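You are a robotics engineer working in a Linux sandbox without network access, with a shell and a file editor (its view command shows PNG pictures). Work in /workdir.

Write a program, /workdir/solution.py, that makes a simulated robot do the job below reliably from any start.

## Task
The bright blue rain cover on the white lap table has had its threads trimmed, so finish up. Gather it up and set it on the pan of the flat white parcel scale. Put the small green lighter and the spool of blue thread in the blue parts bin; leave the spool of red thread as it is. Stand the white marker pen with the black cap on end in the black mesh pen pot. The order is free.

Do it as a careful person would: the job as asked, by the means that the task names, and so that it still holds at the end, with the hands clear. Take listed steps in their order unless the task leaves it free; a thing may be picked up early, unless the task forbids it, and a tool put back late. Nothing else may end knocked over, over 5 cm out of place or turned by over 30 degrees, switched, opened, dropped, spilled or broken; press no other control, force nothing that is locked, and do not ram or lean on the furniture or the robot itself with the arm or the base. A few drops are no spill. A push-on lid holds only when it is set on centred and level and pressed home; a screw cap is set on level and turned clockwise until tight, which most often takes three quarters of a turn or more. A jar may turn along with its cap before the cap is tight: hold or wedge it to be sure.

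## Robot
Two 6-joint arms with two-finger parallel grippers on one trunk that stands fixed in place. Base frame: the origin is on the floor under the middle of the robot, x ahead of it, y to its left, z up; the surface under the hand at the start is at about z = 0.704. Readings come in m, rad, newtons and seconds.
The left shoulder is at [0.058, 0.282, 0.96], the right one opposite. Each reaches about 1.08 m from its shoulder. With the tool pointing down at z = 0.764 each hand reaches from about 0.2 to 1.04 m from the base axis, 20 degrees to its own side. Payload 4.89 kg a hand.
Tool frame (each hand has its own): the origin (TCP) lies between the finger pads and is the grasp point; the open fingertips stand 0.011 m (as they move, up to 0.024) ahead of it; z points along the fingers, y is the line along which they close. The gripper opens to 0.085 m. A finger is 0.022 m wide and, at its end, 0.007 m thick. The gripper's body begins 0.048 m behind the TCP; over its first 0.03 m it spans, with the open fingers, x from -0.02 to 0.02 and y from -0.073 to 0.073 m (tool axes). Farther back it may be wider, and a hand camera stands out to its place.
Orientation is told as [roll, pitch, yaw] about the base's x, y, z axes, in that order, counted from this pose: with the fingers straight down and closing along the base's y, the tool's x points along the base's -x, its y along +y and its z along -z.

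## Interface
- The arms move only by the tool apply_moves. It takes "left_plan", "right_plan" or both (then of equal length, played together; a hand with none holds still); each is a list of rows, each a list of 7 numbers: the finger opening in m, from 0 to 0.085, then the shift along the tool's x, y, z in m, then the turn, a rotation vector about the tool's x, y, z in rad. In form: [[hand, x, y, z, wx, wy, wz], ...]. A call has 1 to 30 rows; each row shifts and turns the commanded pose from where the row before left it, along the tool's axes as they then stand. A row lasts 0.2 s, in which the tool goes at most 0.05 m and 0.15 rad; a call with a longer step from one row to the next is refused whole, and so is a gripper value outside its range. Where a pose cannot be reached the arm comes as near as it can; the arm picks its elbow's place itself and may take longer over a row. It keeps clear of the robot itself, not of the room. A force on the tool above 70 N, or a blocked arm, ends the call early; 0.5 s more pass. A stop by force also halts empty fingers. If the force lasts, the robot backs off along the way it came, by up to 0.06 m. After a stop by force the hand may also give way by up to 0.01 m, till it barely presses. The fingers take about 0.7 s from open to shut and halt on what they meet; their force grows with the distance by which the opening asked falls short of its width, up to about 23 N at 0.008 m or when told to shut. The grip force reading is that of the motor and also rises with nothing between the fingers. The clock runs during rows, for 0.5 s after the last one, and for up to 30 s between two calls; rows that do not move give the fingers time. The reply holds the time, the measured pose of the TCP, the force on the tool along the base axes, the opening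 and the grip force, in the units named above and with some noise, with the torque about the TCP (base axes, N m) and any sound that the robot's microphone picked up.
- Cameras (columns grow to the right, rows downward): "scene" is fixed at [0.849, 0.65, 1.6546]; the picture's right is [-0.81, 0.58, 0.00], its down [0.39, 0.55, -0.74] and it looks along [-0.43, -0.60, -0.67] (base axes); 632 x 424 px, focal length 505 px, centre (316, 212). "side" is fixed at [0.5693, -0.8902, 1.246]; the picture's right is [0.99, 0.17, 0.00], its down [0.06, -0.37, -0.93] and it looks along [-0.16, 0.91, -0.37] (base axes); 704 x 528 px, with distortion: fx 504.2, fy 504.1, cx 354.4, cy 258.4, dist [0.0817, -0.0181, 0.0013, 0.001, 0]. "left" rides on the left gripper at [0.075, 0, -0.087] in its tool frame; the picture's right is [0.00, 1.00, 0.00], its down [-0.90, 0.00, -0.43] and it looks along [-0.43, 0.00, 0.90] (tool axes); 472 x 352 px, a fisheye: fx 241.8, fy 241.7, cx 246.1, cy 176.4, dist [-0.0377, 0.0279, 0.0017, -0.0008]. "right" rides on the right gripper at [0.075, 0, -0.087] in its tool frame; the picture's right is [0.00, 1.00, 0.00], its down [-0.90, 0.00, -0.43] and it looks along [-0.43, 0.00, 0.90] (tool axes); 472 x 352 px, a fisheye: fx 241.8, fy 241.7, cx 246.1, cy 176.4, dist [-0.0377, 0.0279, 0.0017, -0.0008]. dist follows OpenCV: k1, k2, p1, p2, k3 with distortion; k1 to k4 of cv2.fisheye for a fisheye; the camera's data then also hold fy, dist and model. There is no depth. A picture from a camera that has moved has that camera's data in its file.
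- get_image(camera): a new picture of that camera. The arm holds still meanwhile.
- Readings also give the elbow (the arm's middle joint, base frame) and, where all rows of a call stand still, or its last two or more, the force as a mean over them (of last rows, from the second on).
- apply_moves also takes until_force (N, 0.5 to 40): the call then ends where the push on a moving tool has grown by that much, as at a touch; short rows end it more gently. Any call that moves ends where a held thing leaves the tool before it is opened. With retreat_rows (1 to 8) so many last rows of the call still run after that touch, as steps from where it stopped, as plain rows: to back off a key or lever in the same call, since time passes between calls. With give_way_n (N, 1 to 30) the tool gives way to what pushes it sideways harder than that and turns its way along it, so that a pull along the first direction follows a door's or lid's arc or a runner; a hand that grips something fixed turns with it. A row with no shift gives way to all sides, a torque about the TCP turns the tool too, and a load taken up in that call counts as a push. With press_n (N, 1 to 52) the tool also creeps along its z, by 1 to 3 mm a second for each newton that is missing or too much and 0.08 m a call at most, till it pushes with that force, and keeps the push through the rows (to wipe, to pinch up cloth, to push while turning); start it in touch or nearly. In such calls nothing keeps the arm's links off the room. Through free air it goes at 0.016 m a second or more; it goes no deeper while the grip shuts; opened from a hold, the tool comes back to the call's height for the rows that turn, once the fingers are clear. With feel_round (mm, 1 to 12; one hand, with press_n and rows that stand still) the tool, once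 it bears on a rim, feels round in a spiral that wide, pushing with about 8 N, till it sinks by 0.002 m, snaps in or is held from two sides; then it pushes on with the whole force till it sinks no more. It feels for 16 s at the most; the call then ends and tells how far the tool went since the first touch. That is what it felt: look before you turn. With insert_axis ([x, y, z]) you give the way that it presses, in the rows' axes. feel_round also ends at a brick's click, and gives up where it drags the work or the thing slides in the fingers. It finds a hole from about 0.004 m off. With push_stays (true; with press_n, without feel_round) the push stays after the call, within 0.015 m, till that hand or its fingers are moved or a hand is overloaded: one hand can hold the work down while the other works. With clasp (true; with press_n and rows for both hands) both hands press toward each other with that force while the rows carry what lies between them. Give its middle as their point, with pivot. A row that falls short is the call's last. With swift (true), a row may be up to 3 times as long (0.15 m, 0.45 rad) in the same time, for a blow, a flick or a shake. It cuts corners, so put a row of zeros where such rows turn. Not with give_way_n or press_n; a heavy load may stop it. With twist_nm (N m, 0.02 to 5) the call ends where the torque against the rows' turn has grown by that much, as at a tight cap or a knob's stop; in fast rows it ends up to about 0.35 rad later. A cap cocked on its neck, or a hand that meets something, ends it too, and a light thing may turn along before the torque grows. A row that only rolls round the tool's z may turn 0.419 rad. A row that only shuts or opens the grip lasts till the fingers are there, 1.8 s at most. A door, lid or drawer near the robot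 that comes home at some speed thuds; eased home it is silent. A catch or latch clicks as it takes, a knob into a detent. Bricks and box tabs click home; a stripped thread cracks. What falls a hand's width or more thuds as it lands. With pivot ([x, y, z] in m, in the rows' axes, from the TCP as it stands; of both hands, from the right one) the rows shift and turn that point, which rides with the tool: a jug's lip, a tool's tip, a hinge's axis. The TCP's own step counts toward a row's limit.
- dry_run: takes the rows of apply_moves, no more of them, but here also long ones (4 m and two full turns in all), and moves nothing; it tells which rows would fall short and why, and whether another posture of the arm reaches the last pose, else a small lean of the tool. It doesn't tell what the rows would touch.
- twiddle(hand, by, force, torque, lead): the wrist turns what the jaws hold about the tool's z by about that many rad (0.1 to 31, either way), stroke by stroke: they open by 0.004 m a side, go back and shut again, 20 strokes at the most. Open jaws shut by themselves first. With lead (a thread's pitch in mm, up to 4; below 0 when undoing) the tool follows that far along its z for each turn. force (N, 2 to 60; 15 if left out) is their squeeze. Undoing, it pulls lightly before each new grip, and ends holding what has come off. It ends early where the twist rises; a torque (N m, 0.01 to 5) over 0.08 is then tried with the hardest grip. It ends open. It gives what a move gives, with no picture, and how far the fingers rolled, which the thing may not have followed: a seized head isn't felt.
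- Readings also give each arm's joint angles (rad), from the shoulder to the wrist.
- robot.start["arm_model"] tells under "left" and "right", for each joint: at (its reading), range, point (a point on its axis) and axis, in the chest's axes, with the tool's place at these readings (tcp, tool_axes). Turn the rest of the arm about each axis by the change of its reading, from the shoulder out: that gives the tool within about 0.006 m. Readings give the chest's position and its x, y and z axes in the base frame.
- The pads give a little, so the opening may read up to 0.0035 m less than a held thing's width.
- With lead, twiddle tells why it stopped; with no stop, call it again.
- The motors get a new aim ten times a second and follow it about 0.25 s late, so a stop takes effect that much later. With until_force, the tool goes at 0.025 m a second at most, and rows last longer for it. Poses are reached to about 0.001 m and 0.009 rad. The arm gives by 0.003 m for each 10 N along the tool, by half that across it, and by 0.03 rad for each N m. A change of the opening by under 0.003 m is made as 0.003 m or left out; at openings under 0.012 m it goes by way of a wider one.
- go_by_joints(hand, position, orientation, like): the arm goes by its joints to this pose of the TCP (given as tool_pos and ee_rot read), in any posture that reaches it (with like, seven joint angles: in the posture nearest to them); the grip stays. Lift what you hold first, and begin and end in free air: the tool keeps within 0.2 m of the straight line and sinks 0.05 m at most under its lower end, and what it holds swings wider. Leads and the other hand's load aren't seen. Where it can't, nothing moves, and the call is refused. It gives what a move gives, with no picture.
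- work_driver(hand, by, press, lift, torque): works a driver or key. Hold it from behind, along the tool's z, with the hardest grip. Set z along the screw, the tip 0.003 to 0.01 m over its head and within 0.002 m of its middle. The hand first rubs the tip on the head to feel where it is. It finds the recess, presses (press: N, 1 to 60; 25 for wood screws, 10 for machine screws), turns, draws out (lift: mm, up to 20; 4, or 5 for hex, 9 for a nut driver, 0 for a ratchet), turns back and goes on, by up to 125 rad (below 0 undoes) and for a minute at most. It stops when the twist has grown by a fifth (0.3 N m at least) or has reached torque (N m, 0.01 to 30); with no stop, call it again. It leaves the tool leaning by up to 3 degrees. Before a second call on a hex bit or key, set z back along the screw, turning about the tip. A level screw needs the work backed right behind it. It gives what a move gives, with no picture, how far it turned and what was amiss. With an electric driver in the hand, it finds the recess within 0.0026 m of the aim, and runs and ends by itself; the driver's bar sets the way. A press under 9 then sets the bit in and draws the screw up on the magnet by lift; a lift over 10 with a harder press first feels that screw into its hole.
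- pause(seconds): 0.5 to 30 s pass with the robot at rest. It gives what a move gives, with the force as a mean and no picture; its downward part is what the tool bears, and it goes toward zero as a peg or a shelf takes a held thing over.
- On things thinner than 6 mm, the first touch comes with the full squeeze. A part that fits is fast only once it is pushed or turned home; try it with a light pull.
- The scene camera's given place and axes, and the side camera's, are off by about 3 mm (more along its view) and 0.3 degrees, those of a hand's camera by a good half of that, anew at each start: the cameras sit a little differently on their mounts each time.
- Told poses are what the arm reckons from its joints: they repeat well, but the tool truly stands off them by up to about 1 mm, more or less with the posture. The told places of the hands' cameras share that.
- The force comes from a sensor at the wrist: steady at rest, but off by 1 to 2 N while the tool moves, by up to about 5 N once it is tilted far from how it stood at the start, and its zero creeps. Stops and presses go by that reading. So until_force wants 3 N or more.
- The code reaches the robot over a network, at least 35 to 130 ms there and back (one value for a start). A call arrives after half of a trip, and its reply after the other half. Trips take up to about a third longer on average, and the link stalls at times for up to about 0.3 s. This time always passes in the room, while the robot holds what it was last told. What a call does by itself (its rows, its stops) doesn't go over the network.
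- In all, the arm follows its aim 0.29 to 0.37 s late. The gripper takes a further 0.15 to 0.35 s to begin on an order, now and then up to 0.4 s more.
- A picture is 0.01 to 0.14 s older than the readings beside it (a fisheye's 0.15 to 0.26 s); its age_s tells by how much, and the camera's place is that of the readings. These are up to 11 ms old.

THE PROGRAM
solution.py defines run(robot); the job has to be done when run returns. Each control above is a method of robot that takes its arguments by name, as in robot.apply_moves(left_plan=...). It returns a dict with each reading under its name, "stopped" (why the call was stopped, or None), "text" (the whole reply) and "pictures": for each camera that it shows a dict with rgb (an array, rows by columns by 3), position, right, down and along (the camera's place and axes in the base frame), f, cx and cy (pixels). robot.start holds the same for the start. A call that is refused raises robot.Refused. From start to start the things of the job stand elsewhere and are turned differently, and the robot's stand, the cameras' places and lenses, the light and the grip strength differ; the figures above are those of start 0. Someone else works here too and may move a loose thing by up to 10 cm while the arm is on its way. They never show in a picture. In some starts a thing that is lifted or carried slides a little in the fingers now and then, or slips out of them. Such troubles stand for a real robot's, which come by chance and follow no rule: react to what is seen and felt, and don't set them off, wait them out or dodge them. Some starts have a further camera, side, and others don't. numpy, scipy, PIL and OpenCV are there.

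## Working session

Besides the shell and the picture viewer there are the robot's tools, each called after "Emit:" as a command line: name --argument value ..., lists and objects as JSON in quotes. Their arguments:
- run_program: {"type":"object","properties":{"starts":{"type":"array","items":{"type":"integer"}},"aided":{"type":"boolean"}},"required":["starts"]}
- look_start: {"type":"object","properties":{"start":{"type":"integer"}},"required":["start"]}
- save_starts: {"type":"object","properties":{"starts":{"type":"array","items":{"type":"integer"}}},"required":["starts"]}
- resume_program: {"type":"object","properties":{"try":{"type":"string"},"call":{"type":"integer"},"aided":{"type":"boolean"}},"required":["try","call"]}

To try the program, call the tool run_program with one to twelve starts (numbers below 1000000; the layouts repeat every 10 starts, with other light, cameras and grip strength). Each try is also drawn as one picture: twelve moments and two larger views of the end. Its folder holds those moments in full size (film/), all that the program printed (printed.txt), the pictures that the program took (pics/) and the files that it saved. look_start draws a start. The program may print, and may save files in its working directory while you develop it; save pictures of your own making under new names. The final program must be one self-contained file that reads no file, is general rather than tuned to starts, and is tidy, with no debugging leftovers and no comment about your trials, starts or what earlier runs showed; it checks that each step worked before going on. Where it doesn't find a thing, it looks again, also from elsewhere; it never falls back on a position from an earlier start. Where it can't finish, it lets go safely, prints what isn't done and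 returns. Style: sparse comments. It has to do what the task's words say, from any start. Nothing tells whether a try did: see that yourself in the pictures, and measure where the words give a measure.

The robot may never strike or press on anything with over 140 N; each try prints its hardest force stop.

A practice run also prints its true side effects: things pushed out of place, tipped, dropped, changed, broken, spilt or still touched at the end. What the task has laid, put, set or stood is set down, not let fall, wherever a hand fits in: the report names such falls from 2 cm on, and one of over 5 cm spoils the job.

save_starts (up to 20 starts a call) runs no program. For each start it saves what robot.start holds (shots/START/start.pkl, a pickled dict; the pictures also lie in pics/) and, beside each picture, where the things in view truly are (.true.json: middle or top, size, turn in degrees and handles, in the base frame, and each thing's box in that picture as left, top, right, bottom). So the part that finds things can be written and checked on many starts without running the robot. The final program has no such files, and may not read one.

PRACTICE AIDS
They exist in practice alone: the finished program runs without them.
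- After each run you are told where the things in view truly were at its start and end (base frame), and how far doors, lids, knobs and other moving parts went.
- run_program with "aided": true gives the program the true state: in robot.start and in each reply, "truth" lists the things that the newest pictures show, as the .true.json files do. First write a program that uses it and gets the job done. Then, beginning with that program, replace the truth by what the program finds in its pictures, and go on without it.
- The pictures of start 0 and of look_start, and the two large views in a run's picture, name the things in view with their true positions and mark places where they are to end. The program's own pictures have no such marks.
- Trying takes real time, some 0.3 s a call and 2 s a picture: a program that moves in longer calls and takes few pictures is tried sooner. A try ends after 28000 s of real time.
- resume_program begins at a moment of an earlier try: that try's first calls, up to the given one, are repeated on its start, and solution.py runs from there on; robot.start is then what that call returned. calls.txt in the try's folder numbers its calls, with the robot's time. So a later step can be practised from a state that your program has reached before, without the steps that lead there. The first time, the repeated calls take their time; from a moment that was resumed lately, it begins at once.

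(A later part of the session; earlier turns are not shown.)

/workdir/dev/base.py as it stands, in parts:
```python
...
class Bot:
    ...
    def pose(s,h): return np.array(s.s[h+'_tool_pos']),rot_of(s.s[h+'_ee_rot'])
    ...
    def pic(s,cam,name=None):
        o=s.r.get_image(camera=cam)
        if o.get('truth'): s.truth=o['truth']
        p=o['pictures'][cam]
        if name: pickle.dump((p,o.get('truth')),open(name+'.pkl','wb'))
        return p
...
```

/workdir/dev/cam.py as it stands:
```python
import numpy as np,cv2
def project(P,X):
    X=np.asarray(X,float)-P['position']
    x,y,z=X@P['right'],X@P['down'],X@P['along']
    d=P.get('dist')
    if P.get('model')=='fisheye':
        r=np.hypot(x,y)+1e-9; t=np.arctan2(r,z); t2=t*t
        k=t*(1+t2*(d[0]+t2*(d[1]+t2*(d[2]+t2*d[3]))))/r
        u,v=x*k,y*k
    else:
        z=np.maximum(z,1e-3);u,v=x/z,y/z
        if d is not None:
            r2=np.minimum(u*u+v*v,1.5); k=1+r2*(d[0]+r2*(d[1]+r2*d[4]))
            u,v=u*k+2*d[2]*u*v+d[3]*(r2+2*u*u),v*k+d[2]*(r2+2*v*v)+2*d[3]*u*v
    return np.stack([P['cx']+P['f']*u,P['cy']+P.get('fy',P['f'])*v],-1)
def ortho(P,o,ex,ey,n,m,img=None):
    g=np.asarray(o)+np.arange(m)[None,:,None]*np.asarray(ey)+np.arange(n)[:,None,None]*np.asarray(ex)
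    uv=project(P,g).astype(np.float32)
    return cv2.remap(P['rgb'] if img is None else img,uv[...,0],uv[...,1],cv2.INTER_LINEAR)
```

View /workdir/dev/m1.png

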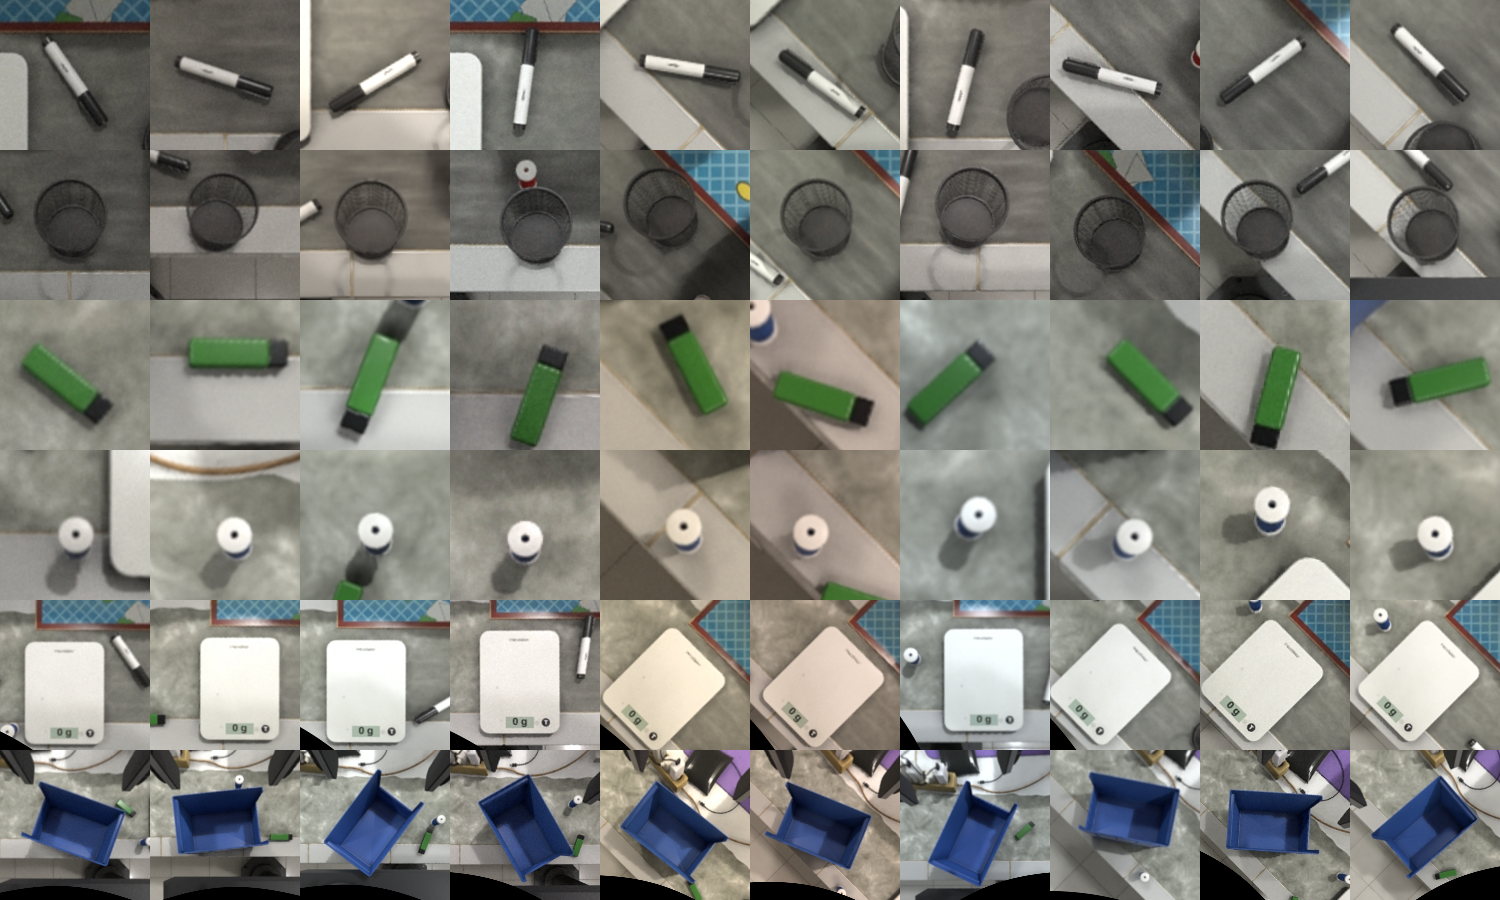

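```bash
cd /workdir && cat > dev/data.py <<'E'
import pickle,glob,numpy as np
NAMES={'marker':'marker pen','pot':'pen pot','lighter':'thread lighter','spool':'thread spool','scale':'parcel scale pan','bin':'parts bin','cover':'bright blue rain cover','lap':'lap table','cap':'bottle cap'}
def load(s):
    D=pickle.load(open(sorted(glob.glob(f'runs/*_start{s}/data.pkl'))[-1],'rb'))
    T={}
    for k,n in NAMES.items():
        c=[t for t in D['truth'] if t['name']==n]
        if c:
            t=max(c,key=lambda t:t.get('centre',t.get('top'))[1]); T[k]=np.array([*t.get('centre',t.get('top')),np.radians(t.get('yaw',0))])
    D['T']=T; return D
E
cat > dev/t3.py <<'E'
import pickle,sys;sys.path.insert(0,'dev')
from cam import *;from data import *
Ds=[load(s) for s in range(20,30)]
ims=[]
for name,z,half in (('marker',0.712,0.08),('lighter',0.711,0.05),('spool',0.743,0.025),('scale',0.718,0.15),('pot',0.797,0.05)):
    A=[]
    for D in Ds:
        t=D['T'][name]; ex=np.array([np.cos(t[3]),np.sin(t[3]),0]); ey=np.array([-ex[1],ex[0],0]); r=2*half/300
        A.append(ortho(D['close'][name],[t[0],t[1],z]-half*ex+half*ey,-ey*r,ex*r,300,300)[:,:,::-1])
    im=np.mean(A,0).astype(np.uint8)
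    for k in np.arange(-half,half,0.01):
        c=int(round((k+half)/r)); im[:6 if abs(k)>1e-6 else 20,min(c,299)]=(0,255,0); im[min(c,299),:6 if abs(k)>1e-6 else 20]=(0,255,0)
    ims.append(im)
top=np.hstack(ims)
ims=[]
for s,cam in ((5,'side'),(2,'side'),(0,'scene')):
    d=pickle.load(open(f'shots/{s}/start.pkl','rb'));P=d['pictures'][cam];t=Ds[s]['T']['bin']
    ex=np.array([np.cos(t[3]),np.sin(t[3]),0]); ey=np.array([-ex[1],ex[0],0])
    c=project(P,[t[0],t[1],0.76]); k=2 if cam=='side' else 3
    M=np.array([[k,0,250-k*c[0]],[0,k,250-k*c[1]]])
    im=cv2.warpAffine(P['rgb'][:,:,::-1],M,(500,500),flags=cv2.INTER_CUBIC); im=(255*(im/255.)**0.7).astype(np.uint8)
    for z in(0.7,0.765,0.825):
        for a in(-.075,.075):
            for b in(-.1175,.1175):
                u=project(P,[t[0],t[1],z]+a*ex+b*ey)*k+M[:,2]; cv2.circle(im,tuple(np.round(u).astype(int)),3,(0,0,255) if b<0 else (0,255,0),1)
    ims.append(im)
cv2.imwrite('dev/m1.png',np.vstack([top,np.hstack(ims)]))
E
python3 dev/t3.py
```

```text
(no output)
```

View /workdir/dev/m1.png

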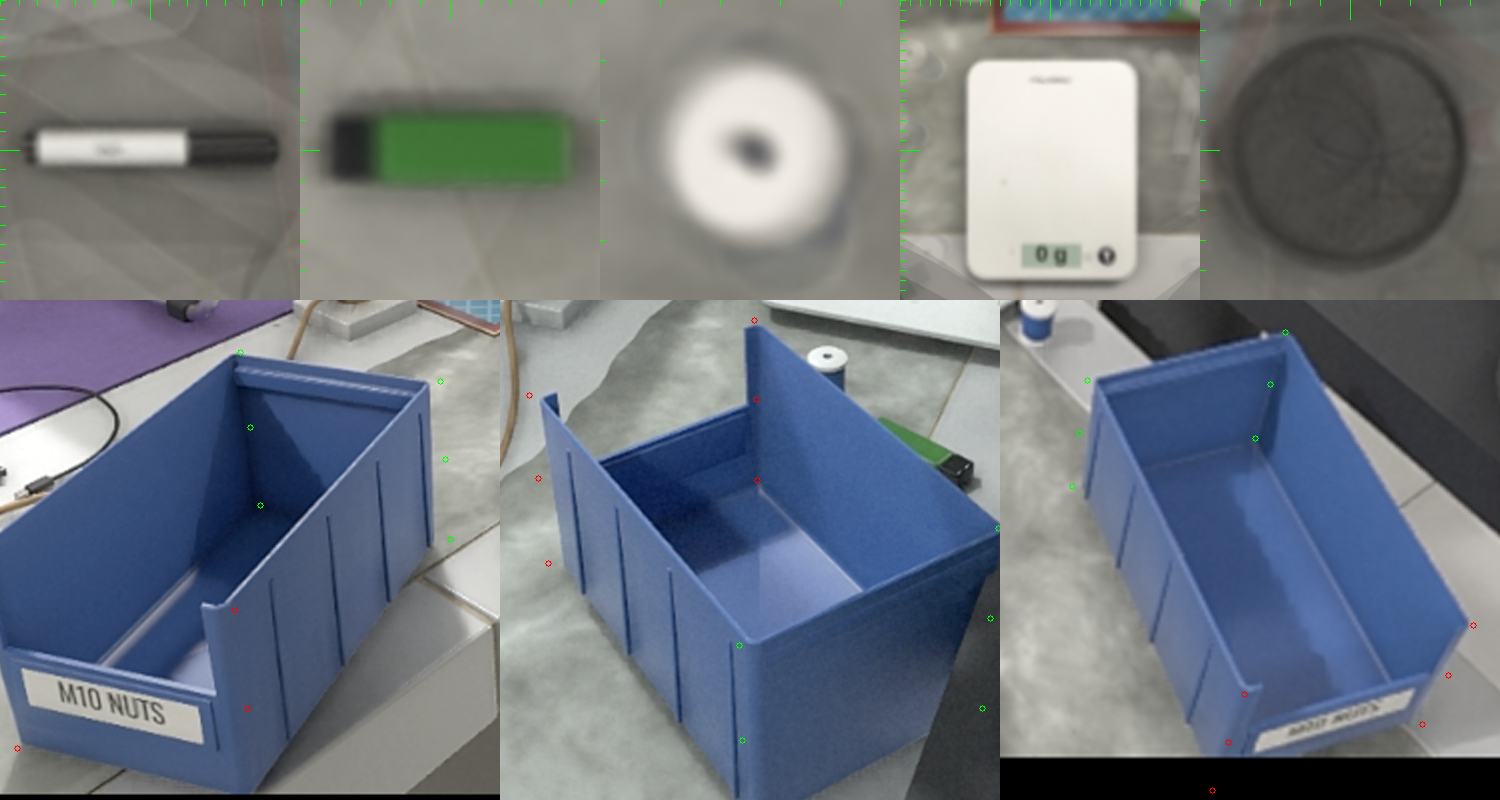

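```bash
cd /workdir && cat > dev/t4.py <<'E'
import pickle,sys,time;sys.path.insert(0,'dev')
from cam import *;from data import *
def handmask(P):
    m=np.ones(P['rgb'].shape[:2],np.uint8)
    if P.get('model')=='fisheye':
        cx,cy=P['cx'],P['cy'];h,w=m.shape
        v,u=np.mgrid[:h,:w]; m[np.hypot(u-cx,v-cy)>P['f']*1.02]=0
        for sg in(-1,1):
            poly=np.array([[78,28],[110,28],[135,72],[190,78],[260,176],[0,200],[0,128],[70,128],[75,90]],float)*[sg,1]*P['f']/241.8+[cx,cy]
            cv2.fillPoly(m,[poly.astype(np.int32)],0)
    return m
def feat(P):
    im=np.log(P['rgb'].astype(np.float32)+12)
    return im
def mvs(D,use_fixed=True):
    V=D['survey']+[D['start']['pictures'][k] for k in (('left','right','scene') if use_fixed else ())]
    r=0.005;n,m=210,360;o=np.array([1.2,0.9,0])
    Z=np.arange(0.70,1.12,0.01)
    F=[feat(P) for P in V];M=[handmask(P) for P in V]
    C=[]
    for z in Z:
        I=[];W=[]
        for P,f,mk in zip(V,F,M):
            g=o+[0,0,z]+np.arange(m)[None,:,None]*np.array([0,-r,0])+np.arange(n)[:,None,None]*np.array([-r,0,0])
            uv=project(P,g).astype(np.float32)
            a=cv2.remap(f,uv,None,cv2.INTER_LINEAR); w=cv2.remap(mk,uv,None,cv2.INTER_NEAREST).astype(np.float32)
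            w=cv2.erode(w,np.ones((7,7)))
            a=cv2.GaussianBlur(a,(0,0),0.7); a=a-cv2.blur(a,(7,7))
            a/=np.sqrt(cv2.blur((a*a).sum(2),(7,7))+0.002)[...,None]
            I.append(a*w[...,None]);W.append(w)
        S=np.sum(I,0);Q=sum((a*a).sum(2) for a in I);N=np.sum(W,0)
        c=cv2.blur((S*S).sum(2)-Q,(7,7))/(N*(N-1)+6)
        C.append(c)
    C=np.array(C)
    return Z,C
out=[]
for s in(20,24,28):
    D=load(s);t=time.time();Z,C=mvs(D);print(time.time()-t)
    H=Z[C.argmax(0)];c=C.max(0)
    im=cv2.applyColorMap(((H-0.7)/0.42*255).astype(np.uint8),cv2.COLORMAP_JET)*np.clip((c-0.1)/0.25,0,1)[...,None]
    out.append(cv2.resize(im.astype(np.uint8),None,fx=1.5,fy=1.5,interpolation=0))
cv2.imwrite('dev/m1.png',np.hstack(out))
E
python3 dev/t4.py
```

```text
3.7255759239196777
3.8821349143981934
3.36269474029541
```

View /workdir/dev/m1.png

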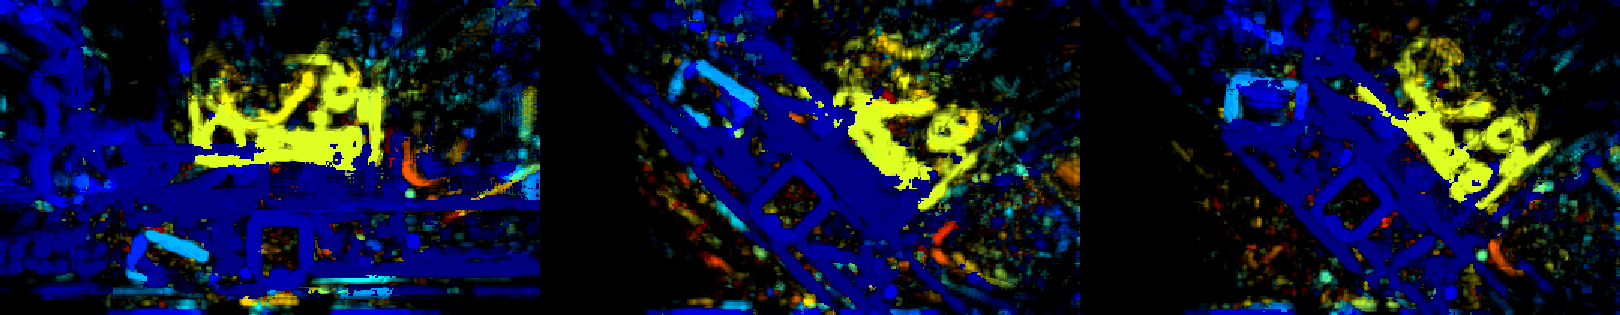

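```bash
cd /workdir && cat > dev/t5.py <<'E'
import pickle,sys,time;sys.path.insert(0,'dev')
from cam import *;from data import *
def wb(rgb):
    a=rgb[::4,::4].reshape(-1,3).astype(np.float32); m=a.mean(1); k=(m>50)&(a.max(1)<245); a=np.log(a[k]/m[k,None]+1e-3)
    c=np.zeros(3)
    for r in(0.25,0.12,0.06): c=np.median(a[np.abs(a-c).max(1)<r],0)
    return np.exp(c)
S={}
for s in range(20,30):
    D=load(s);T=D['T']
    print(s,[np.round(wb(P['rgb']),2).tolist() for P in D['survey'][:6:2]], np.round(wb(D['close']['cover']['rgb']),2), np.round(wb(D['close']['bin']['rgb']),2))
    sc=np.array(T['scale'][:3]);Rr=np.array([[np.cos(T['scale'][3]+np.pi/2),-np.sin(T['scale'][3]+np.pi/2),0],[np.sin(T['scale'][3]+np.pi/2),np.cos(T['scale'][3]+np.pi/2),0],[0,0,1]])
    rng=np.random.default_rng(0)
    pts={'bin':T['bin'][:3]+rng.uniform(-.045,.045,(60,3)),'cover':T['cover'][:3]+rng.uniform(-.06,.06,(60,3))*[1,1,0],'lighter':T['lighter'][:3]+rng.uniform(-.004,.004,(10,3)),'spool':T['spool'][:3]+[0,0,-.006]+rng.uniform(-.003,.003,(10,3)),
     'mat':sc+(np.array([0.2,-0.2,-0.016])+rng.uniform(-1,1,(60,3))*[.04,.1,0])@Rr.T,'purple':sc+(np.array([0.42,0.33,-0.016])+rng.uniform(-1,1,(60,3))*[.04,.05,0])@Rr.T,'cap':T['cap'][:3]+rng.uniform(-.003,.003,(10,3))}
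    for P in D['survey']+list(D['close'].values()):
        im=P['rgb']/wb(P['rgb'])
        for k,X in pts.items():
            uv=np.round(project(P,X)).astype(int); ok=(uv[:,0]>20)&(uv[:,0]<450)&(uv[:,1]>0)&(uv[:,1]<200)
            if k=='spool':
                d=X[0]-P['position']
                if np.hypot(*d[:2])/-d[2]<0.65: continue
            S.setdefault(k,[]).append(im[uv[ok,1],uv[ok,0]])
for k,v in S.items():
    a=np.vstack(v);R,G,B=a.T; q=lambda x:np.round(np.percentile(x,[3,15,50,85,97]),2)
    print(k,len(a),'B',q(B).astype(int),'(B-G)/(B+10)',q((B-G)/(B+10)),'(G-R)/(max+10)',q((G-R)/(a.max(1)+10)))
E
python3 dev/t5.py
```

```text
20 [[1.0299999713897705, 1.0099999904632568, 0.9599999785423279], [1.0199999809265137, 1.0099999904632568, 0.9800000190734863], [1.0299999713897705, 1.0099999904632568, 0.9599999785423279]] [1.02 1.01 0.98] [1.03 1.01 0.96]
21 [[1.0299999713897705, 1.0099999904632568, 0.9599999785423279], [1.0299999713897705, 1.0099999904632568, 0.9700000286102295], [1.0299999713897705, 1.0099999904632568, 0.949999988079071]] [1.03 1.   0.97] [1.03 1.01 0.95]
22 [[1.0099999904632568, 1.0099999904632568, 0.9800000190734863], [1.0, 1.0099999904632568, 0.9900000095367432], [1.0099999904632568, 1.0199999809265137, 0.9700000286102295]] [1.05 1.   0.95] [1.01 1.01 0.98]
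23 [[1.0299999713897705, 1.0, 0.9599999785423279], [1.0299999713897705, 1.0, 0.9800000190734863], [1.0299999713897705, 1.0, 0.9599999785423279]] [1.   1.01 1.  ] [1.03 1.   0.96]
24 [[1.100000023841858, 1.0199999809265137, 0.8899999856948853], [1.090000033378601, 1.0199999809265137, 0.8899999856948853], [1.100000023841858, 1.0199999809265137, 0.8899999856948853]] [1.04 1.01 0.96] [1.09 1.02 0.89]
25 [[1.1100000143051147, 1.0, 0.8999999761581421], [1.100000023841858, 1.0, 0.8999999761581421], [1.1100000143051147, 1.0, 0.8999999761581421]] [1.02 1.02 0.96] [1.1 1.  0.9]
26 [[0.9800000190734863, 1.0099999904632568, 1.0099999904632568], [0.9800000190734863, 1.0099999904632568, 1.0199999809265137], [0.9800000190734863, 1.0099999904632568, 1.0099999904632568]] [1.03 1.   0.97] [0.98 1.01 1.  ]
27 [[1.0099999904632568, 1.0099999904632568, 0.9800000190734863], [1.0099999904632568, 1.0099999904632568, 0.9800000190734863], [1.0099999904632568, 1.0099999904632568, 0.9800000190734863]] [1.02 1.01 0.98] [1.01 1.01 0.98]
28 [[1.0299999713897705, 1.0099999904632568, 0.949999988079071], [1.0299999713897705, 1.0099999904632568, 0.9599999785423279], [1.0399999618530273, 1.0099999904632568, 0.949999988079071]] [1.01 1.01 0.98] [1.03 1.02 0.95]
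29 [[1.0399999618530273, 1.0099999904632568, 0.949999988079071], [1.0299999713897705, 1.0099999904632568, 0.9599999785423279], [1.0399999618530273, 1.0099999904632568, 0.949999988079071]] [1.02 1.01 0.97] [1.03 1.01 0.95]
bin 2414 B [ 52  69 111 145 163] (B-G)/(B+10) [0.32 0.4  0.43 0.46 0.5 ] (G-R)/(max+10) [0.1  0.13 0.16 0.19 0.2 ]
cover 1201 B [ 43  78 177 218 237] (B-G)/(B+10) [0.23 0.58 0.7  0.72 0.75] (G-R)/(max+10) [0.05 0.08 0.13 0.15 0.16]
lighter 732 B [ 38  45  53  67 113] (B-G)/(B+10) [-1.18 -1.1  -0.91 -0.61 -0.28] (G-R)/(max+10) [0.23 0.35 0.42 0.46 0.48]
mat 3654 B [ 51  95 122 144 162] (B-G)/(B+10) [-0.53  0.    0.15  0.19  0.21] (G-R)/(max+10) [0.01 0.19 0.28 0.34 0.39]
purple 1919 B [109 120 165 215 235] (B-G)/(B+10) [-0.01  0.    0.04  0.39  0.72] (G-R)/(max+10) [-0.13 -0.13 -0.01  0.01  0.15]
cap 230 B [ 94 113 144 166 180] (B-G)/(B+10) [0.25 0.35 0.37 0.39 0.4 ] (G-R)/(max+10) [0.06 0.13 0.14 0.15 0.16]
spool 289 B [ 63  73 102 132 195] (B-G)/(B+10) [0.06 0.14 0.37 0.42 0.45] (G-R)/(max+10) [0.02 0.05 0.16 0.19 0.21]
```

```bash
cd /workdir && mkdir -p src && cat > src/0_head.py <<'E'
"""Tidy the bench: lighter and blue spool into the bin, marker into the pot, cover onto the scale."""
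from dataclasses import dataclass
from itertools import product

import cv2
import numpy as np
from scipy import ndimage, optimize
from scipy.spatial.transform import Rotation

HANDS = ("left", "right")
SIDE = {"left": 1, "right": -1}
UP = np.array([0.0, 0.0, 1.0])
TOOL_DOWN = np.diag([-1.0, 1.0, -1.0])
CAMERA = np.array([0.075, 0.0, -0.087])
OPEN = 0.085
SURFACE = 0.704
AREA = ((0.15, 1.2), (-0.85, 0.85))

# Sizes of the things, in metres.
BIN_HALF, BIN_HIGH, BIN_LIP, BIN_FLOOR = (0.116, 0.0725), 0.124, 0.065, 0.007
POT_RADIUS, POT_HIGH, POT_FLOOR = 0.039, 0.098, 0.007
PEN_HALF, PEN_RADIUS = 0.0675, 0.009
SPOOL_RADIUS, SPOOL_HIGH = 0.014, 0.043
SCALE_HALF, SCALE_HIGH, PAN_SHIFT = (0.11, 0.085), 0.018, 0.018


class Trouble(Exception):
    """A step did not work."""


def heading(yaw):
    return np.stack([np.cos(yaw), np.sin(yaw), np.zeros_like(yaw, dtype=float)], -1)


def bearing(v):
    return np.arctan2(v[..., 1], v[..., 0])


def wrap(angle):
    return (angle + np.pi) % (2 * np.pi) - np.pi


def turn(rotvec):
    return Rotation.from_rotvec(rotvec).as_matrix()


def ramp(value, low, high):
    return np.clip((value - low) / (high - low), 0, 1)


def apart(a, b):
    return float(np.hypot(a[0] - b[0], a[1] - b[1]))


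def at_height(point, z):
    return np.array([point[0], point[1], z])


@dataclass
class Thing:
    """Where a thing is: the middle of its foot and the heading of its long axis."""
    kind: str
    foot: np.ndarray
    yaw: float = 0.0
    score: float = 0.0

    def world(self, local):
        return self.foot + np.asarray(local) @ turn(UP * self.yaw).T

    def local(self, points):
        return (np.asarray(points) - self.foot) @ turn(UP * self.yaw)


E
cat > src/1_see.py <<'E'
# ---------------------------------------------------------------- pictures

def balanced(rgb):
    """The picture without its colour cast, judged from its nearly grey pixels."""
    rgb = rgb.astype(np.float32)
    some = rgb[::4, ::4].reshape(-1, 3)
    some = some[(some.mean(1) > 50) & (some.max(1) < 245)] + 1
    tint, cast = np.log(some / some.mean(1, keepdims=True)), np.zeros(3)
    for spread in (0.25, 0.12, 0.06):
        grey = tint[np.abs(tint - cast).max(1) < spread]
        if len(grey) > 200:
            cast = np.median(grey, 0)
    return rgb / np.exp(cast).astype(np.float32)


class View:
    """A picture as colour layers that can be read at points of the room; NaN where nothing is seen."""

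    def __init__(self, pic, opening=OPEN):
        self.pic, self.eye = pic, np.asarray(pic["position"], float)
        self.axes = np.array([pic["right"], pic["down"], pic["along"]], float)
        self.fisheye = pic.get("model") == "fisheye"
        rgb = balanced(pic["rgb"])
        r, g, b = np.moveaxis(cv2.GaussianBlur(rgb, (0, 0), 0.6), -1, 0)
        depth, vivid = (b - g) / (b + 10), ramp((b - np.maximum(r, g)) / (b + 10), 0.52, 0.62)
        self.layers = {
            "colour": np.log(rgb + 12),
            "light": np.log(rgb.mean(2) + 15),
            "vivid": vivid,
            "blue": ramp(depth, 0.2, 0.32) * ramp((g - r) / (b + 10), -0.03, 0.04) * (1 - vivid),
            "green": ramp((g - np.maximum(r, b)) / (g + 10), 0.08, 0.3),
            "red": ramp((r - np.maximum(g, b)) / (r + 10), 0.2, 0.45),
        }
        if self.fisheye:
            v, u = np.indices(r.shape)
            u, v = np.abs(u - pic["cx"]) / pic["f"], (v - pic["cy"]) / pic["f"]
            clear = (v < 0.12) | ((u < (opening / 2 - 0.004) / 0.135) & (v < 0.48)) | ((u > 0.56) & (v < 0.28))
            for layer in self.layers.values():
                layer[~clear | (np.hypot(u, v) > 1.0)] = np.nan

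    def pixel(self, points):
        x, y, z = np.moveaxis(((points - self.eye) @ self.axes.T).astype(np.float32), -1, 0)
        k = [float(c) for c in self.pic.get("dist", np.zeros(5))]
        if self.fisheye:
            r = np.hypot(x, y) + 1e-9
            t = np.arctan2(r, z)
            s = t * t
            gain = t * (1 + s * (k[0] + s * (k[1] + s * (k[2] + s * k[3])))) / r
            u, v = x * gain, y * gain
        else:
            x, y = x / np.maximum(z, 1e-3), y / np.maximum(z, 1e-3)
            s = np.minimum(x * x + y * y, 1.5)
            gain = 1 + s * (k[0] + s * (k[1] + s * k[4]))
            u = x * gain + 2 * k[2] * x * y + k[3] * (s + 2 * x * x)
            v = y * gain + k[2] * (s + 2 * y * y) + 2 * k[3] * x * y
        return np.stack([self.pic["cx"] + self.pic["f"] * u,
                         self.pic["cy"] + self.pic.get("fy", self.pic["f"]) * v], -1).astype(np.float32)

    def read(self, layer, points):
        uv = self.pixel(points)
        flat = uv.ndim < 3
        values = cv2.remap(self.layers[layer], uv.reshape(1, -1, 2) if flat else uv, None, cv2.INTER_LINEAR,
                           borderMode=cv2.BORDER_CONSTANT, borderValue=(np.nan,) * 3)
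        return values[0] if flat else values


def grid(area, z, step):
    x, y = np.meshgrid(*(np.arange(low, high, step) for low, high in area), indexing="ij")
    return np.stack([x, y, np.full_like(x, z)], -1)


def around(point, radius):
    return (point[0] - radius, point[0] + radius), (point[1] - radius, point[1] + radius)


def middle(stack):
    """Median over the first axis of what is not NaN; zero where all is."""
    stack = np.sort(stack, 0)
    count = np.isfinite(stack).sum(0)[None]
    low, high = (np.take_along_axis(stack, np.maximum(i, 0), 0)[0] for i in ((count - 1) // 2, count // 2))
    return np.nan_to_num((low + high) / 2)


def smooth(image, size):
    seen = np.isfinite(image)
    blurred = cv2.blur(np.nan_to_num(image), (size, size)) / (cv2.blur(seen.astype(np.float32), (size, size)) + 1e-6)
    return np.where(seen, blurred, np.nan).astype(np.float32)


def plan_view(views, layer, points):
    """What the views agree on in a level plane."""
    maps = [view.read(layer, points) for view in views]
    if layer == "light":
        size = int(0.35 / (points[1, 0, 0] - points[0, 0, 0]))
        maps = [m - smooth(m, size) for m in maps]
    return middle(np.array(maps))


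def peaks(score, points, count, spacing):
    """The best separate places of a score map, as (index, point, score)."""
    score, found = score.copy(), []
    for _ in range(count):
        i = np.unravel_index(score.argmax(), score.shape)
        found.append((i, points[i], float(score[i])))
        score[np.linalg.norm(points - points[i], axis=-1) < spacing] = -np.inf
    return found


def polish(score, thing, size):
    """The thing at the nearby pose that has the best score."""
    def moved(d):
        return Thing(thing.kind, thing.foot + [d[0], d[1], 0], thing.yaw + d[2] / size)

    best = optimize.minimize(lambda d: -score(moved(d)), np.zeros(3), method="Nelder-Mead",
                             options={"initial_simplex": np.vstack([np.zeros(3), 0.06 * size * np.eye(3)]),
                                      "xatol": 1e-4, "fatol": 1e-3, "maxfev": 200})
    thing = moved(best.x)
    thing.score = -float(best.fun)
    return thing


# ---------------------------------------------------------------- things

def slab(x, y, x0, x1, half, round_by=0.0):
    """Signed distance to a rectangle with rounded corners."""
    dx, dy = np.abs(x - (x0 + x1) / 2) - (x1 - x0) / 2 + round_by, np.abs(y) - half + round_by
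    return np.hypot(np.maximum(dx, 0), np.maximum(dy, 0)) + np.minimum(np.maximum(dx, dy), 0) - round_by


@dataclass
class Pattern:
    """How a thing looks from above: patches (x0, x1, y, half width, rounding, value) on one layer."""
    layer: str
    height: float
    half: tuple
    patches: list
    step: float
    turns: np.ndarray
    faint: float = 0.1

    def paint(self, x, y, soft):
        image = np.zeros(x.shape)
        for x0, x1, y0, half, round_by, value in self.patches:
            image += (value - image) * ramp(slab(x, y - y0, x0, x1, half, round_by), soft, -soft)
        return image

    def scan(self, image, yaw):
        """Correlation with a plan view at every place, for one heading."""
        n = int(np.hypot(*self.half) / self.step) + 1
        x, y, _ = np.moveaxis(grid([(-n, n + 1)] * 2, 0, 1) * self.step @ turn(UP * yaw), -1, 0)
        window = (np.abs(x) < self.half[0]) & (np.abs(y) < self.half[1])
        model = self.paint(x, y, self.step)
        model = (model - model[window].mean()) / model[window].std()
        weight = window / window.sum()
        spread = cv2.filter2D(image ** 2, -1, weight) - cv2.filter2D(image, -1, weight) ** 2
        return cv2.filter2D(image, -1, weight * model) / np.sqrt(np.maximum(spread, 0) + self.faint ** 2)

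    def fit(self, views, thing):
        local = grid([(-h, h) for h in self.half], self.height, self.step / 2).reshape(-1, 3)
        model = self.paint(local[:, 0], local[:, 1], 0.0015)

        def score(pose):
            scores = []
            for view in views:
                values = view.read(self.layer, pose.world(local))
                seen = np.isfinite(values)
                if seen.mean() > 0.8:
                    a, b = values[seen] - values[seen].mean(), model[seen] - model[seen].mean()
                    scores.append((a * b).mean() / b.std() / np.hypot(a.std(), self.faint))
            return np.mean(sorted(scores)[len(scores) // 3:]) if scores else 0.0

        return polish(score, thing, self.half[0])


HALF_TURN, FULL_TURN = np.radians(np.arange(0, 180, 7.5)), np.radians(np.arange(0, 360, 7.5))
PATTERNS = {
    "lighter": Pattern("green", 0.01, (0.047, 0.026), [(-0.033, 0.033, 0, 0.012, 0, 1)], 0.003, HALF_TURN),
    "marker": Pattern("light", 0.011, (0.075, 0.018),
                      [(-0.0675, 0.0675, 0, 0.009, 0, -0.9), (-0.0595, 0.02, 0, 0.0085, 0, 1)], 0.0025, FULL_TURN, 0.15),
    "scale": Pattern("light", SCALE_HIGH, (0.128, 0.103),
                     [(-0.11, 0.11, 0, 0.085, 0.02, 1), (-0.099, -0.074, 0, 0.03, 0, 0.2),
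                      (-0.095, -0.077, -0.055, 0.009, 0.009, -1)], 0.005, FULL_TURN),
    "spool": Pattern("light", SPOOL_HIGH, (0.019, 0.019),
                     [(-0.014, 0.014, 0, 0.014, 0.014, 1), (-0.0035, 0.0035, 0, 0.0035, 0.0035, -0.5)], 0.002, [0.0]),
    "lying spool": Pattern("blue", SPOOL_RADIUS, (0.03, 0.025), [(-0.018, 0.018, 0, 0.0125, 0, 1)], 0.002, HALF_TURN),
    "bin": Pattern("blue", BIN_HIGH / 2, (0.16, 0.12), [(-0.116, 0.116, 0, 0.075, 0, 1)], 0.008, HALF_TURN),
}


def find_pattern(kind, views, area, floor, count=3):
    pattern = PATTERNS[kind]
    points = grid(area, floor + pattern.height, pattern.step)
    image = plan_view(views, pattern.layer, points)
    scores = np.array([pattern.scan(image, yaw) for yaw in pattern.turns])
    return [Thing(kind, at_height(point, floor), float(pattern.turns[scores[:, i, j].argmax()]), score)
            for (i, j), point, score in peaks(scores.max(0), points, count, pattern.half[0])]


def find_flat(kind, views, area, floor):
    return [PATTERNS[kind].fit(views, thing) for thing in find_pattern(kind, views, area, floor)]


def bin_outline(view, thing):
    """The bin's walls and floor, drawn into a view."""
    (l, w), h = BIN_HALF, BIN_HIGH
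    faces = [[(-l, s * w, 0), (l, s * w, 0), (l, s * w, h), (-l, s * w, h)] for s in (-1, 1)]
    faces += [[(x, -w, 0), (x, w, 0), (x, w, top), (x, -w, top)] for x, top in ((-l, h), (l, BIN_LIP))]
    faces += [[(l, s * w, 0), (l, s * (w - 0.009), 0), (l, s * (w - 0.009), h), (l, s * w, h)] for s in (-1, 1)]
    faces += [[(-l, -w, 0), (l, -w, 0), (l, w, 0), (-l, w, 0)]]
    faces = np.array(faces)
    edges = np.linspace(faces, np.roll(faces, -1, 1), 6, endpoint=False, axis=2).reshape(len(faces), -1, 3)
    rows, columns = view.layers["blue"].shape
    image = np.zeros((2 * rows, 2 * columns), np.uint8)
    for polygon in np.clip(view.pixel(thing.world(edges)), -1500, 1500):
        cv2.fillPoly(image, [np.round(16 * (2 * polygon + 0.5)).astype(np.int32)], 255, shift=4)
    return cv2.resize(image, (columns, rows), interpolation=cv2.INTER_AREA).astype(np.float32) / 255


def find_bin(views, area, floor):
    guess = find_pattern("bin", views, area, floor, 1)[0]
    masks = []
    for view in views:
        blue = view.layers["blue"]
        near = cv2.dilate(bin_outline(view, guess), np.ones((31, 31))) > 0
        solid = ndimage.binary_erosion(ndimage.binary_fill_holes(blue > 0.5))
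        near &= np.isfinite(blue)
        if near.sum() > 1500:
            masks.append((view, near, np.maximum(blue, solid)[near]))

    def overlap(pose):
        pairs = [(bin_outline(view, pose)[near], blue) for view, near, blue in masks]
        return np.mean([(a * b).sum() / (np.maximum(a, b).sum() + 1) for a, b in pairs]) if pairs else 0.0

    return [polish(overlap, Thing("bin", guess.foot, guess.yaw + flip), 0.12) for flip in (0, np.pi)]


def ring(radius, step, width):
    n = int((radius + width) / step) + 2
    r = np.hypot(*np.indices((2 * n + 1,) * 2) - n) * step
    weight = ramp(np.abs(r - radius), width / 2 + step / 2, width / 2 - step / 2)
    return weight / weight.sum()


def find_pot(views, area, floor):
    """The pot shows as a thin dark rim right over a dark bottom."""
    step, marks = 0.002, []
    for height, inner in ((POT_HIGH - 0.001, POT_RADIUS - 0.005), (POT_FLOOR / 2, None)):
        points = grid(area, floor + height, step)
        image = plan_view(views, "light", points)
        total = np.zeros(image.shape, np.float32)
        for way in heading(np.radians(np.arange(0, 360, 10)))[:, :2] / step:
            def at(radius):
                shift = np.float32([[1, 0, -radius * way[1]], [0, 1, -radius * way[0]]])
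                return cv2.warpAffine(image, shift, image.shape[::-1], borderMode=cv2.BORDER_REPLICATE)

            if inner:
                contrast = np.minimum(at(inner), at(POT_RADIUS + 0.005)) - at(POT_RADIUS - 0.0005)
            else:
                contrast = at(POT_RADIUS + 0.006) - at(POT_RADIUS - 0.007)
            total += np.tanh(contrast / 0.12) / 36
        marks.append(total)
    score = (marks[0] + 0.5 * ndimage.maximum_filter(marks[1], 3)) / 1.5
    return [Thing("pot", at_height(point, floor), 0.0, value) for _, point, value in peaks(score, points, 3, 0.05)]


def find_thread(colour, views, area, floor):
    """Small spots of a thread's colour that stay put from view to view."""
    points = grid(area, floor + SPOOL_RADIUS, 0.003)
    total, weight = 0.0, 0.5
    for view in views:
        image = view.read(colour, points)
        ray = points - view.eye
        slant = ramp(np.hypot(ray[..., 0], ray[..., 1]) / np.abs(ray[..., 2]), 0.2, 0.6)
        spot = smooth(image, 4) - 1.5 * smooth(image, 25)
        total = total + np.nan_to_num(np.maximum(spot, -0.2))
        weight = weight + np.isfinite(image) * np.maximum(slant, np.nan_to_num(spot))
    return [Thing("spool", at_height(point, floor), 0.0, value) for _, point, value in peaks(total / weight, points, 3, 0.05)]


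E
cat > dev/t6.py <<'E'
import sys,time,glob;sys.path.insert(0,'dev')
from data import *
exec(open('src/0_head.py').read()+open('src/1_see.py').read())
def true(D,k):
    t=D['T'][k].copy()
    if k=='scale': t[3]+=np.pi/2; t[:2]-=0.018*heading(t[3])[:2]
    if k=='bin': t[3]-=np.pi/2
    if k=='lighter': t[:2]+=0.0077*heading(t[3])[:2]
    return t
def show(k,L,t):
    L=sorted(L,key=lambda a:-a.score);a=L[0]; dy=wrap(a.yaw-t[3]) if k!='lighter' else wrap(2*(a.yaw-t[3]))/2
    return f"{apart(a.foot,t)*1000:4.1f}mm {np.degrees(dy) if k not in('pot','spool') else 0:4.1f}d {a.score:.2f}/{L[1].score:.2f}"
F={'bin':find_bin,'pot':find_pot,'spool':lambda *a:find_thread('blue',*a)}
for k in('lighter','marker','scale'): F[k]=lambda *a,k=k:find_flat(k,*a)
if __name__=='__main__':
  Ds=[load(s) for s in range(20,30)]
  for D in Ds: D['V']=[View(P) for P in D['survey']+[D['start']['pictures'][c] for c in HANDS]]
  for k in sys.argv[1:]:
    print(k)
    for D in Ds:
        t=true(D,k);t0=time.time()
        a=F[k](D['V'],AREA,0.7);t1=time.time()
        f=F[k] if k!='spool' else (lambda *a:find_flat('spool',*a))
        b=f([View(D['close'][k])],around(t,0.25 if k in('bin','scale') else 0.15),0.7)
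        print('  ',show(k,a,t),' | ',show(k,b,t),f' {t1-t0:.1f}s {time.time()-t1:.1f}s')
E
python3 dev/t6.py lighter marker scale spool pot bin
```

```text
lighter
    3.3mm  0.7d 0.93/0.55  |   1.8mm  0.3d 0.96/0.96  0.8s 0.1s
    3.3mm -0.4d 0.94/0.58  |   2.3mm -0.6d 0.97/0.97  0.8s 0.1s
    2.9mm -0.3d 0.90/0.59  |   2.8mm -0.3d 0.96/0.96  0.8s 0.1s
    2.3mm  0.3d 0.93/0.54  |   0.9mm  0.7d 0.96/0.96  0.8s 0.1s
    2.8mm -1.1d 0.92/0.56  |   2.0mm -0.8d 0.96/0.96  0.8s 0.1s
    5.8mm -0.2d 0.90/0.50  |   4.2mm -0.4d 0.97/0.97  0.8s 0.1s
    4.3mm -1.5d 0.92/0.54  |   2.4mm -0.3d 0.96/0.96  0.8s 0.1s
    6.2mm  0.1d 0.88/0.57  |   4.7mm -0.5d 0.96/0.96  0.8s 0.1s
    7.5mm -0.8d 0.93/0.57  |   4.2mm -0.8d 0.97/0.97  0.7s 0.1s
    2.5mm -1.0d 0.87/0.56  |   0.5mm -0.6d 0.97/0.97  0.7s 0.1s
marker
    0.9mm -1.2d 0.81/0.63  |   2.3mm -1.1d 0.85/0.56  2.0s 0.2s
    0.6mm -1.8d 0.79/0.62  |   3.7mm -0.7d 0.78/0.64  2.0s 0.2s
    3.1mm  0.6d 0.85/0.59  |   1.8mm  1.2d 0.84/0.64  2.0s 0.2s
    2.7mm -0.1d 0.79/0.60  |   1.6mm -0.1d 0.83/0.59  1.9s 0.2s
    4.5mm -1.4d 0.77/0.62  |   3.6mm -1.2d 0.79/0.63  2.0s 0.2s
    3.2mm  0.7d 0.72/0.61  |   1.6mm  0.1d 0.85/0.68  2.0s 0.2s
    5.9mm -0.4d 0.86/0.60  |   2.0mm -0.2d 0.87/0.60  2.0s 0.2s
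    4.9mm -0.4d 0.78/0.61  |   1.0mm -0.2d 0.82/0.66  2.1s 0.2s
    4.6mm -1.0d 0.81/0.60  |   3.1mm -0.0d 0.88/0.64  2.0s 0.2s
    3.3mm -1.5d 0.81/0.60  |   4.7mm -1.3d 0.81/0.59  2.1s 0.2s
scale
    0.9mm -0.2d 0.85/0.36  |   0.8mm -0.3d 0.85/0.55  1.1s 0.2s
    1.0mm -0.4d 0.83/0.50  |   1.5mm -0.3d 0.83/0.35  1.1s 0.2s
    0.6mm -0.4d 0.83/0.58  |   3.9mm -0.3d 0.83/0.39  1.1s 0.3s
    2.5mm -0.1d 0.85/0.39  |   2.0mm  0.1d 0.84/0.51  1.0s 0.3s
    6.0mm -0.5d 0.82/0.27  |   3.3mm -0.3d 0.84/0.32  1.1s 0.2s
    6.6mm -0.3d 0.83/0.45  |   3.5mm -0.2d 0.83/0.50  1.2s 0.2s
    3.1mm -0.2d 0.84/0.45  |   1.0mm  0.1d 0.83/0.41  1.1s 0.2s
    4.4mm  0.0d 0.82/0.43  |   3.4mm -0.5d 0.84/0.42  1.1s 0.2s
    5.5mm -0.5d 0.84/0.39  |   4.1mm -0.5d 0.84/0.24  1.1s 0.2s
    3.2mm -0.3d 0.84/0.43  |   1.4mm -0.2d 0.83/0.00  1.2s 0.2s
spool
    5.1mm  0.0d 0.42/0.37  |   2.4mm  0.0d 0.84/0.52  0.1s 0.0s
    5.7mm  0.0d 0.59/0.48  |   1.7mm  0.0d 0.84/0.51  0.1s 0.1s
    6.0mm  0.0d 0.58/0.35  |   1.3mm  0.0d 0.77/0.46  0.1s 0.1s
    6.0mm  0.0d 0.52/0.41  |   1.5mm  0.0d 0.83/0.40  0.1s 0.0s
    5.8mm  0.0d 0.66/0.40  |   2.6mm  0.0d 0.74/0.31  0.1s 0.1s
    5.8mm  0.0d 0.54/0.36  |   2.4mm  0.0d 0.79/0.42  0.1s 0.1s
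    8.1mm  0.0d 0.51/0.28  |   1.8mm  0.0d 0.84/0.49  0.1s 0.1s
    7.2mm  0.0d 0.58/0.36  |   3.5mm  0.0d 0.83/0.44  0.1s 0.1s
    8.2mm  0.0d 0.63/0.40  |   2.1mm  0.0d 0.77/0.51  0.1s 0.1s
    3.6mm  0.0d 0.47/0.41  |   0.6mm  0.0d 0.85/0.48  0.1s 0.1s
pot
    1.4mm  0.0d 0.28/0.25  |   4.0mm  0.0d 0.27/0.16  0.6s 0.0s
    4.5mm  0.0d 0.66/0.26  |   4.5mm  0.0d 0.52/0.17  0.8s 0.0s
    2.8mm  0.0d 0.52/0.23  |   4.0mm  0.0d 0.30/0.20  0.7s 0.1s
    1.4mm  0.0d 0.57/0.22  |  178.3mm  0.0d 0.24/0.21  0.6s 0.1s
    3.6mm  0.0d 0.35/0.26  |   4.0mm  0.0d 0.41/0.15  0.6s 0.0s
    4.2mm  0.0d 0.54/0.25  |   2.8mm  0.0d 0.53/0.15  0.7s 0.0s
    6.1mm  0.0d 0.56/0.26  |   4.5mm  0.0d 0.22/0.17  0.6s 0.1s
    3.2mm  0.0d 0.40/0.21  |   4.5mm  0.0d 0.40/0.23  0.7s 0.0s
    2.2mm  0.0d 0.57/0.23  |   6.0mm  0.0d 0.66/0.19  0.6s 0.0s
    8.0mm  0.0d 0.48/0.24  |   4.5mm  0.0d 0.50/0.20  0.7s 0.0s
bin
   11.3mm -1.1d 0.89/0.84  |   2.6mm -1.0d 0.98/0.94  0.5s 0.1s
    2.5mm -0.2d 0.94/0.92  |   1.1mm  0.1d 0.97/0.94  0.4s 0.2s
    0.8mm -0.0d 0.92/0.90  |   1.3mm -0.1d 0.98/0.91  0.4s 0.1s
    4.9mm  0.3d 0.92/0.88  |   2.8mm  0.7d 0.97/0.91  0.4s 0.1s
   42.5mm 81.9d 0.77/0.74  |   2.4mm  0.1d 0.96/0.92  0.7s 0.1s
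    3.1mm -2.1d 0.90/0.85  |   3.4mm -0.5d 0.98/0.94  0.5s 0.1s
   15.5mm 180.0d 0.92/0.90  |   1.4mm  0.3d 0.98/0.94  0.4s 0.1s
    5.3mm -1.8d 0.91/0.88  |   3.7mm  0.2d 0.96/0.93  0.5s 0.1s
    3.4mm 177.7d 0.89/0.76  |   5.5mm -0.2d 0.96/0.92  0.5s 0.1s
    5.0mm -0.2d 0.93/0.74  |   1.0mm -0.3d 0.97/0.93  0.7s 0.1s
```

```bash
cd /workdir && cat > dev/t7.py <<'E'
import sys;sys.path.insert(0,'dev')
from t6 import *
Ds=[load(s) for s in range(20,30)]
for sh in (0,-0.5):
    E=[]
    for D in Ds:
        for k in('lighter','marker','scale','spool'):
            P=dict(D['close'][k]);P['cx']+=sh;P['cy']+=sh;v=View(P);t=true(D,k)
            a=PATTERNS[k].fit([v],Thing(k,at_height(t,0.7),t[3])); E.append((a.foot-at_height(t,0.7))@P['pose'][1])
    E=np.array(E)*1000;print(sh,E.mean(0).round(1),E.std(0).round(1),E.reshape(10,4,3).mean(0).round(1)[:,:2].tolist())
ims=[]
for D in Ds:
    t=true(D,'pot');v=View(D['close']['pot'])
    a=v.read('light',grid(around(t,0.06),0.797,0.0008));V=[View(P) for P in D['survey']]
    b=plan_view(V,'light',grid(around(t,0.06),0.797,0.0008));c=plan_view(V,'light',grid(around(t,0.06),0.704,0.0008))
    ims.append(np.vstack([np.nan_to_num(x[:150,:150]-np.nanmean(x))*200+128 for x in(a,b,c)]))
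cv2.imwrite('dev/m1.png',np.hstack(ims))
E
python3 dev/t7.py
```

```text
0 [ 0.5 -1.2 -0. ] [2.  1.1 0. ] [[1.3, -1.3], [-1.0, -1.1], [0.6, -1.2], [1.2, -1.1]]
-0.5 [-0.1 -0.5 -0. ] [2.  1.1 0. ] [[0.7, -0.7], [-1.6, -0.4], [-0.2, -0.4], [0.6, -0.6]][ WARN:0@4.749] global loadsave.cpp:1063 imwrite_ Unsupported depth image for selected encoder is fallbacked to CV_8U.
```

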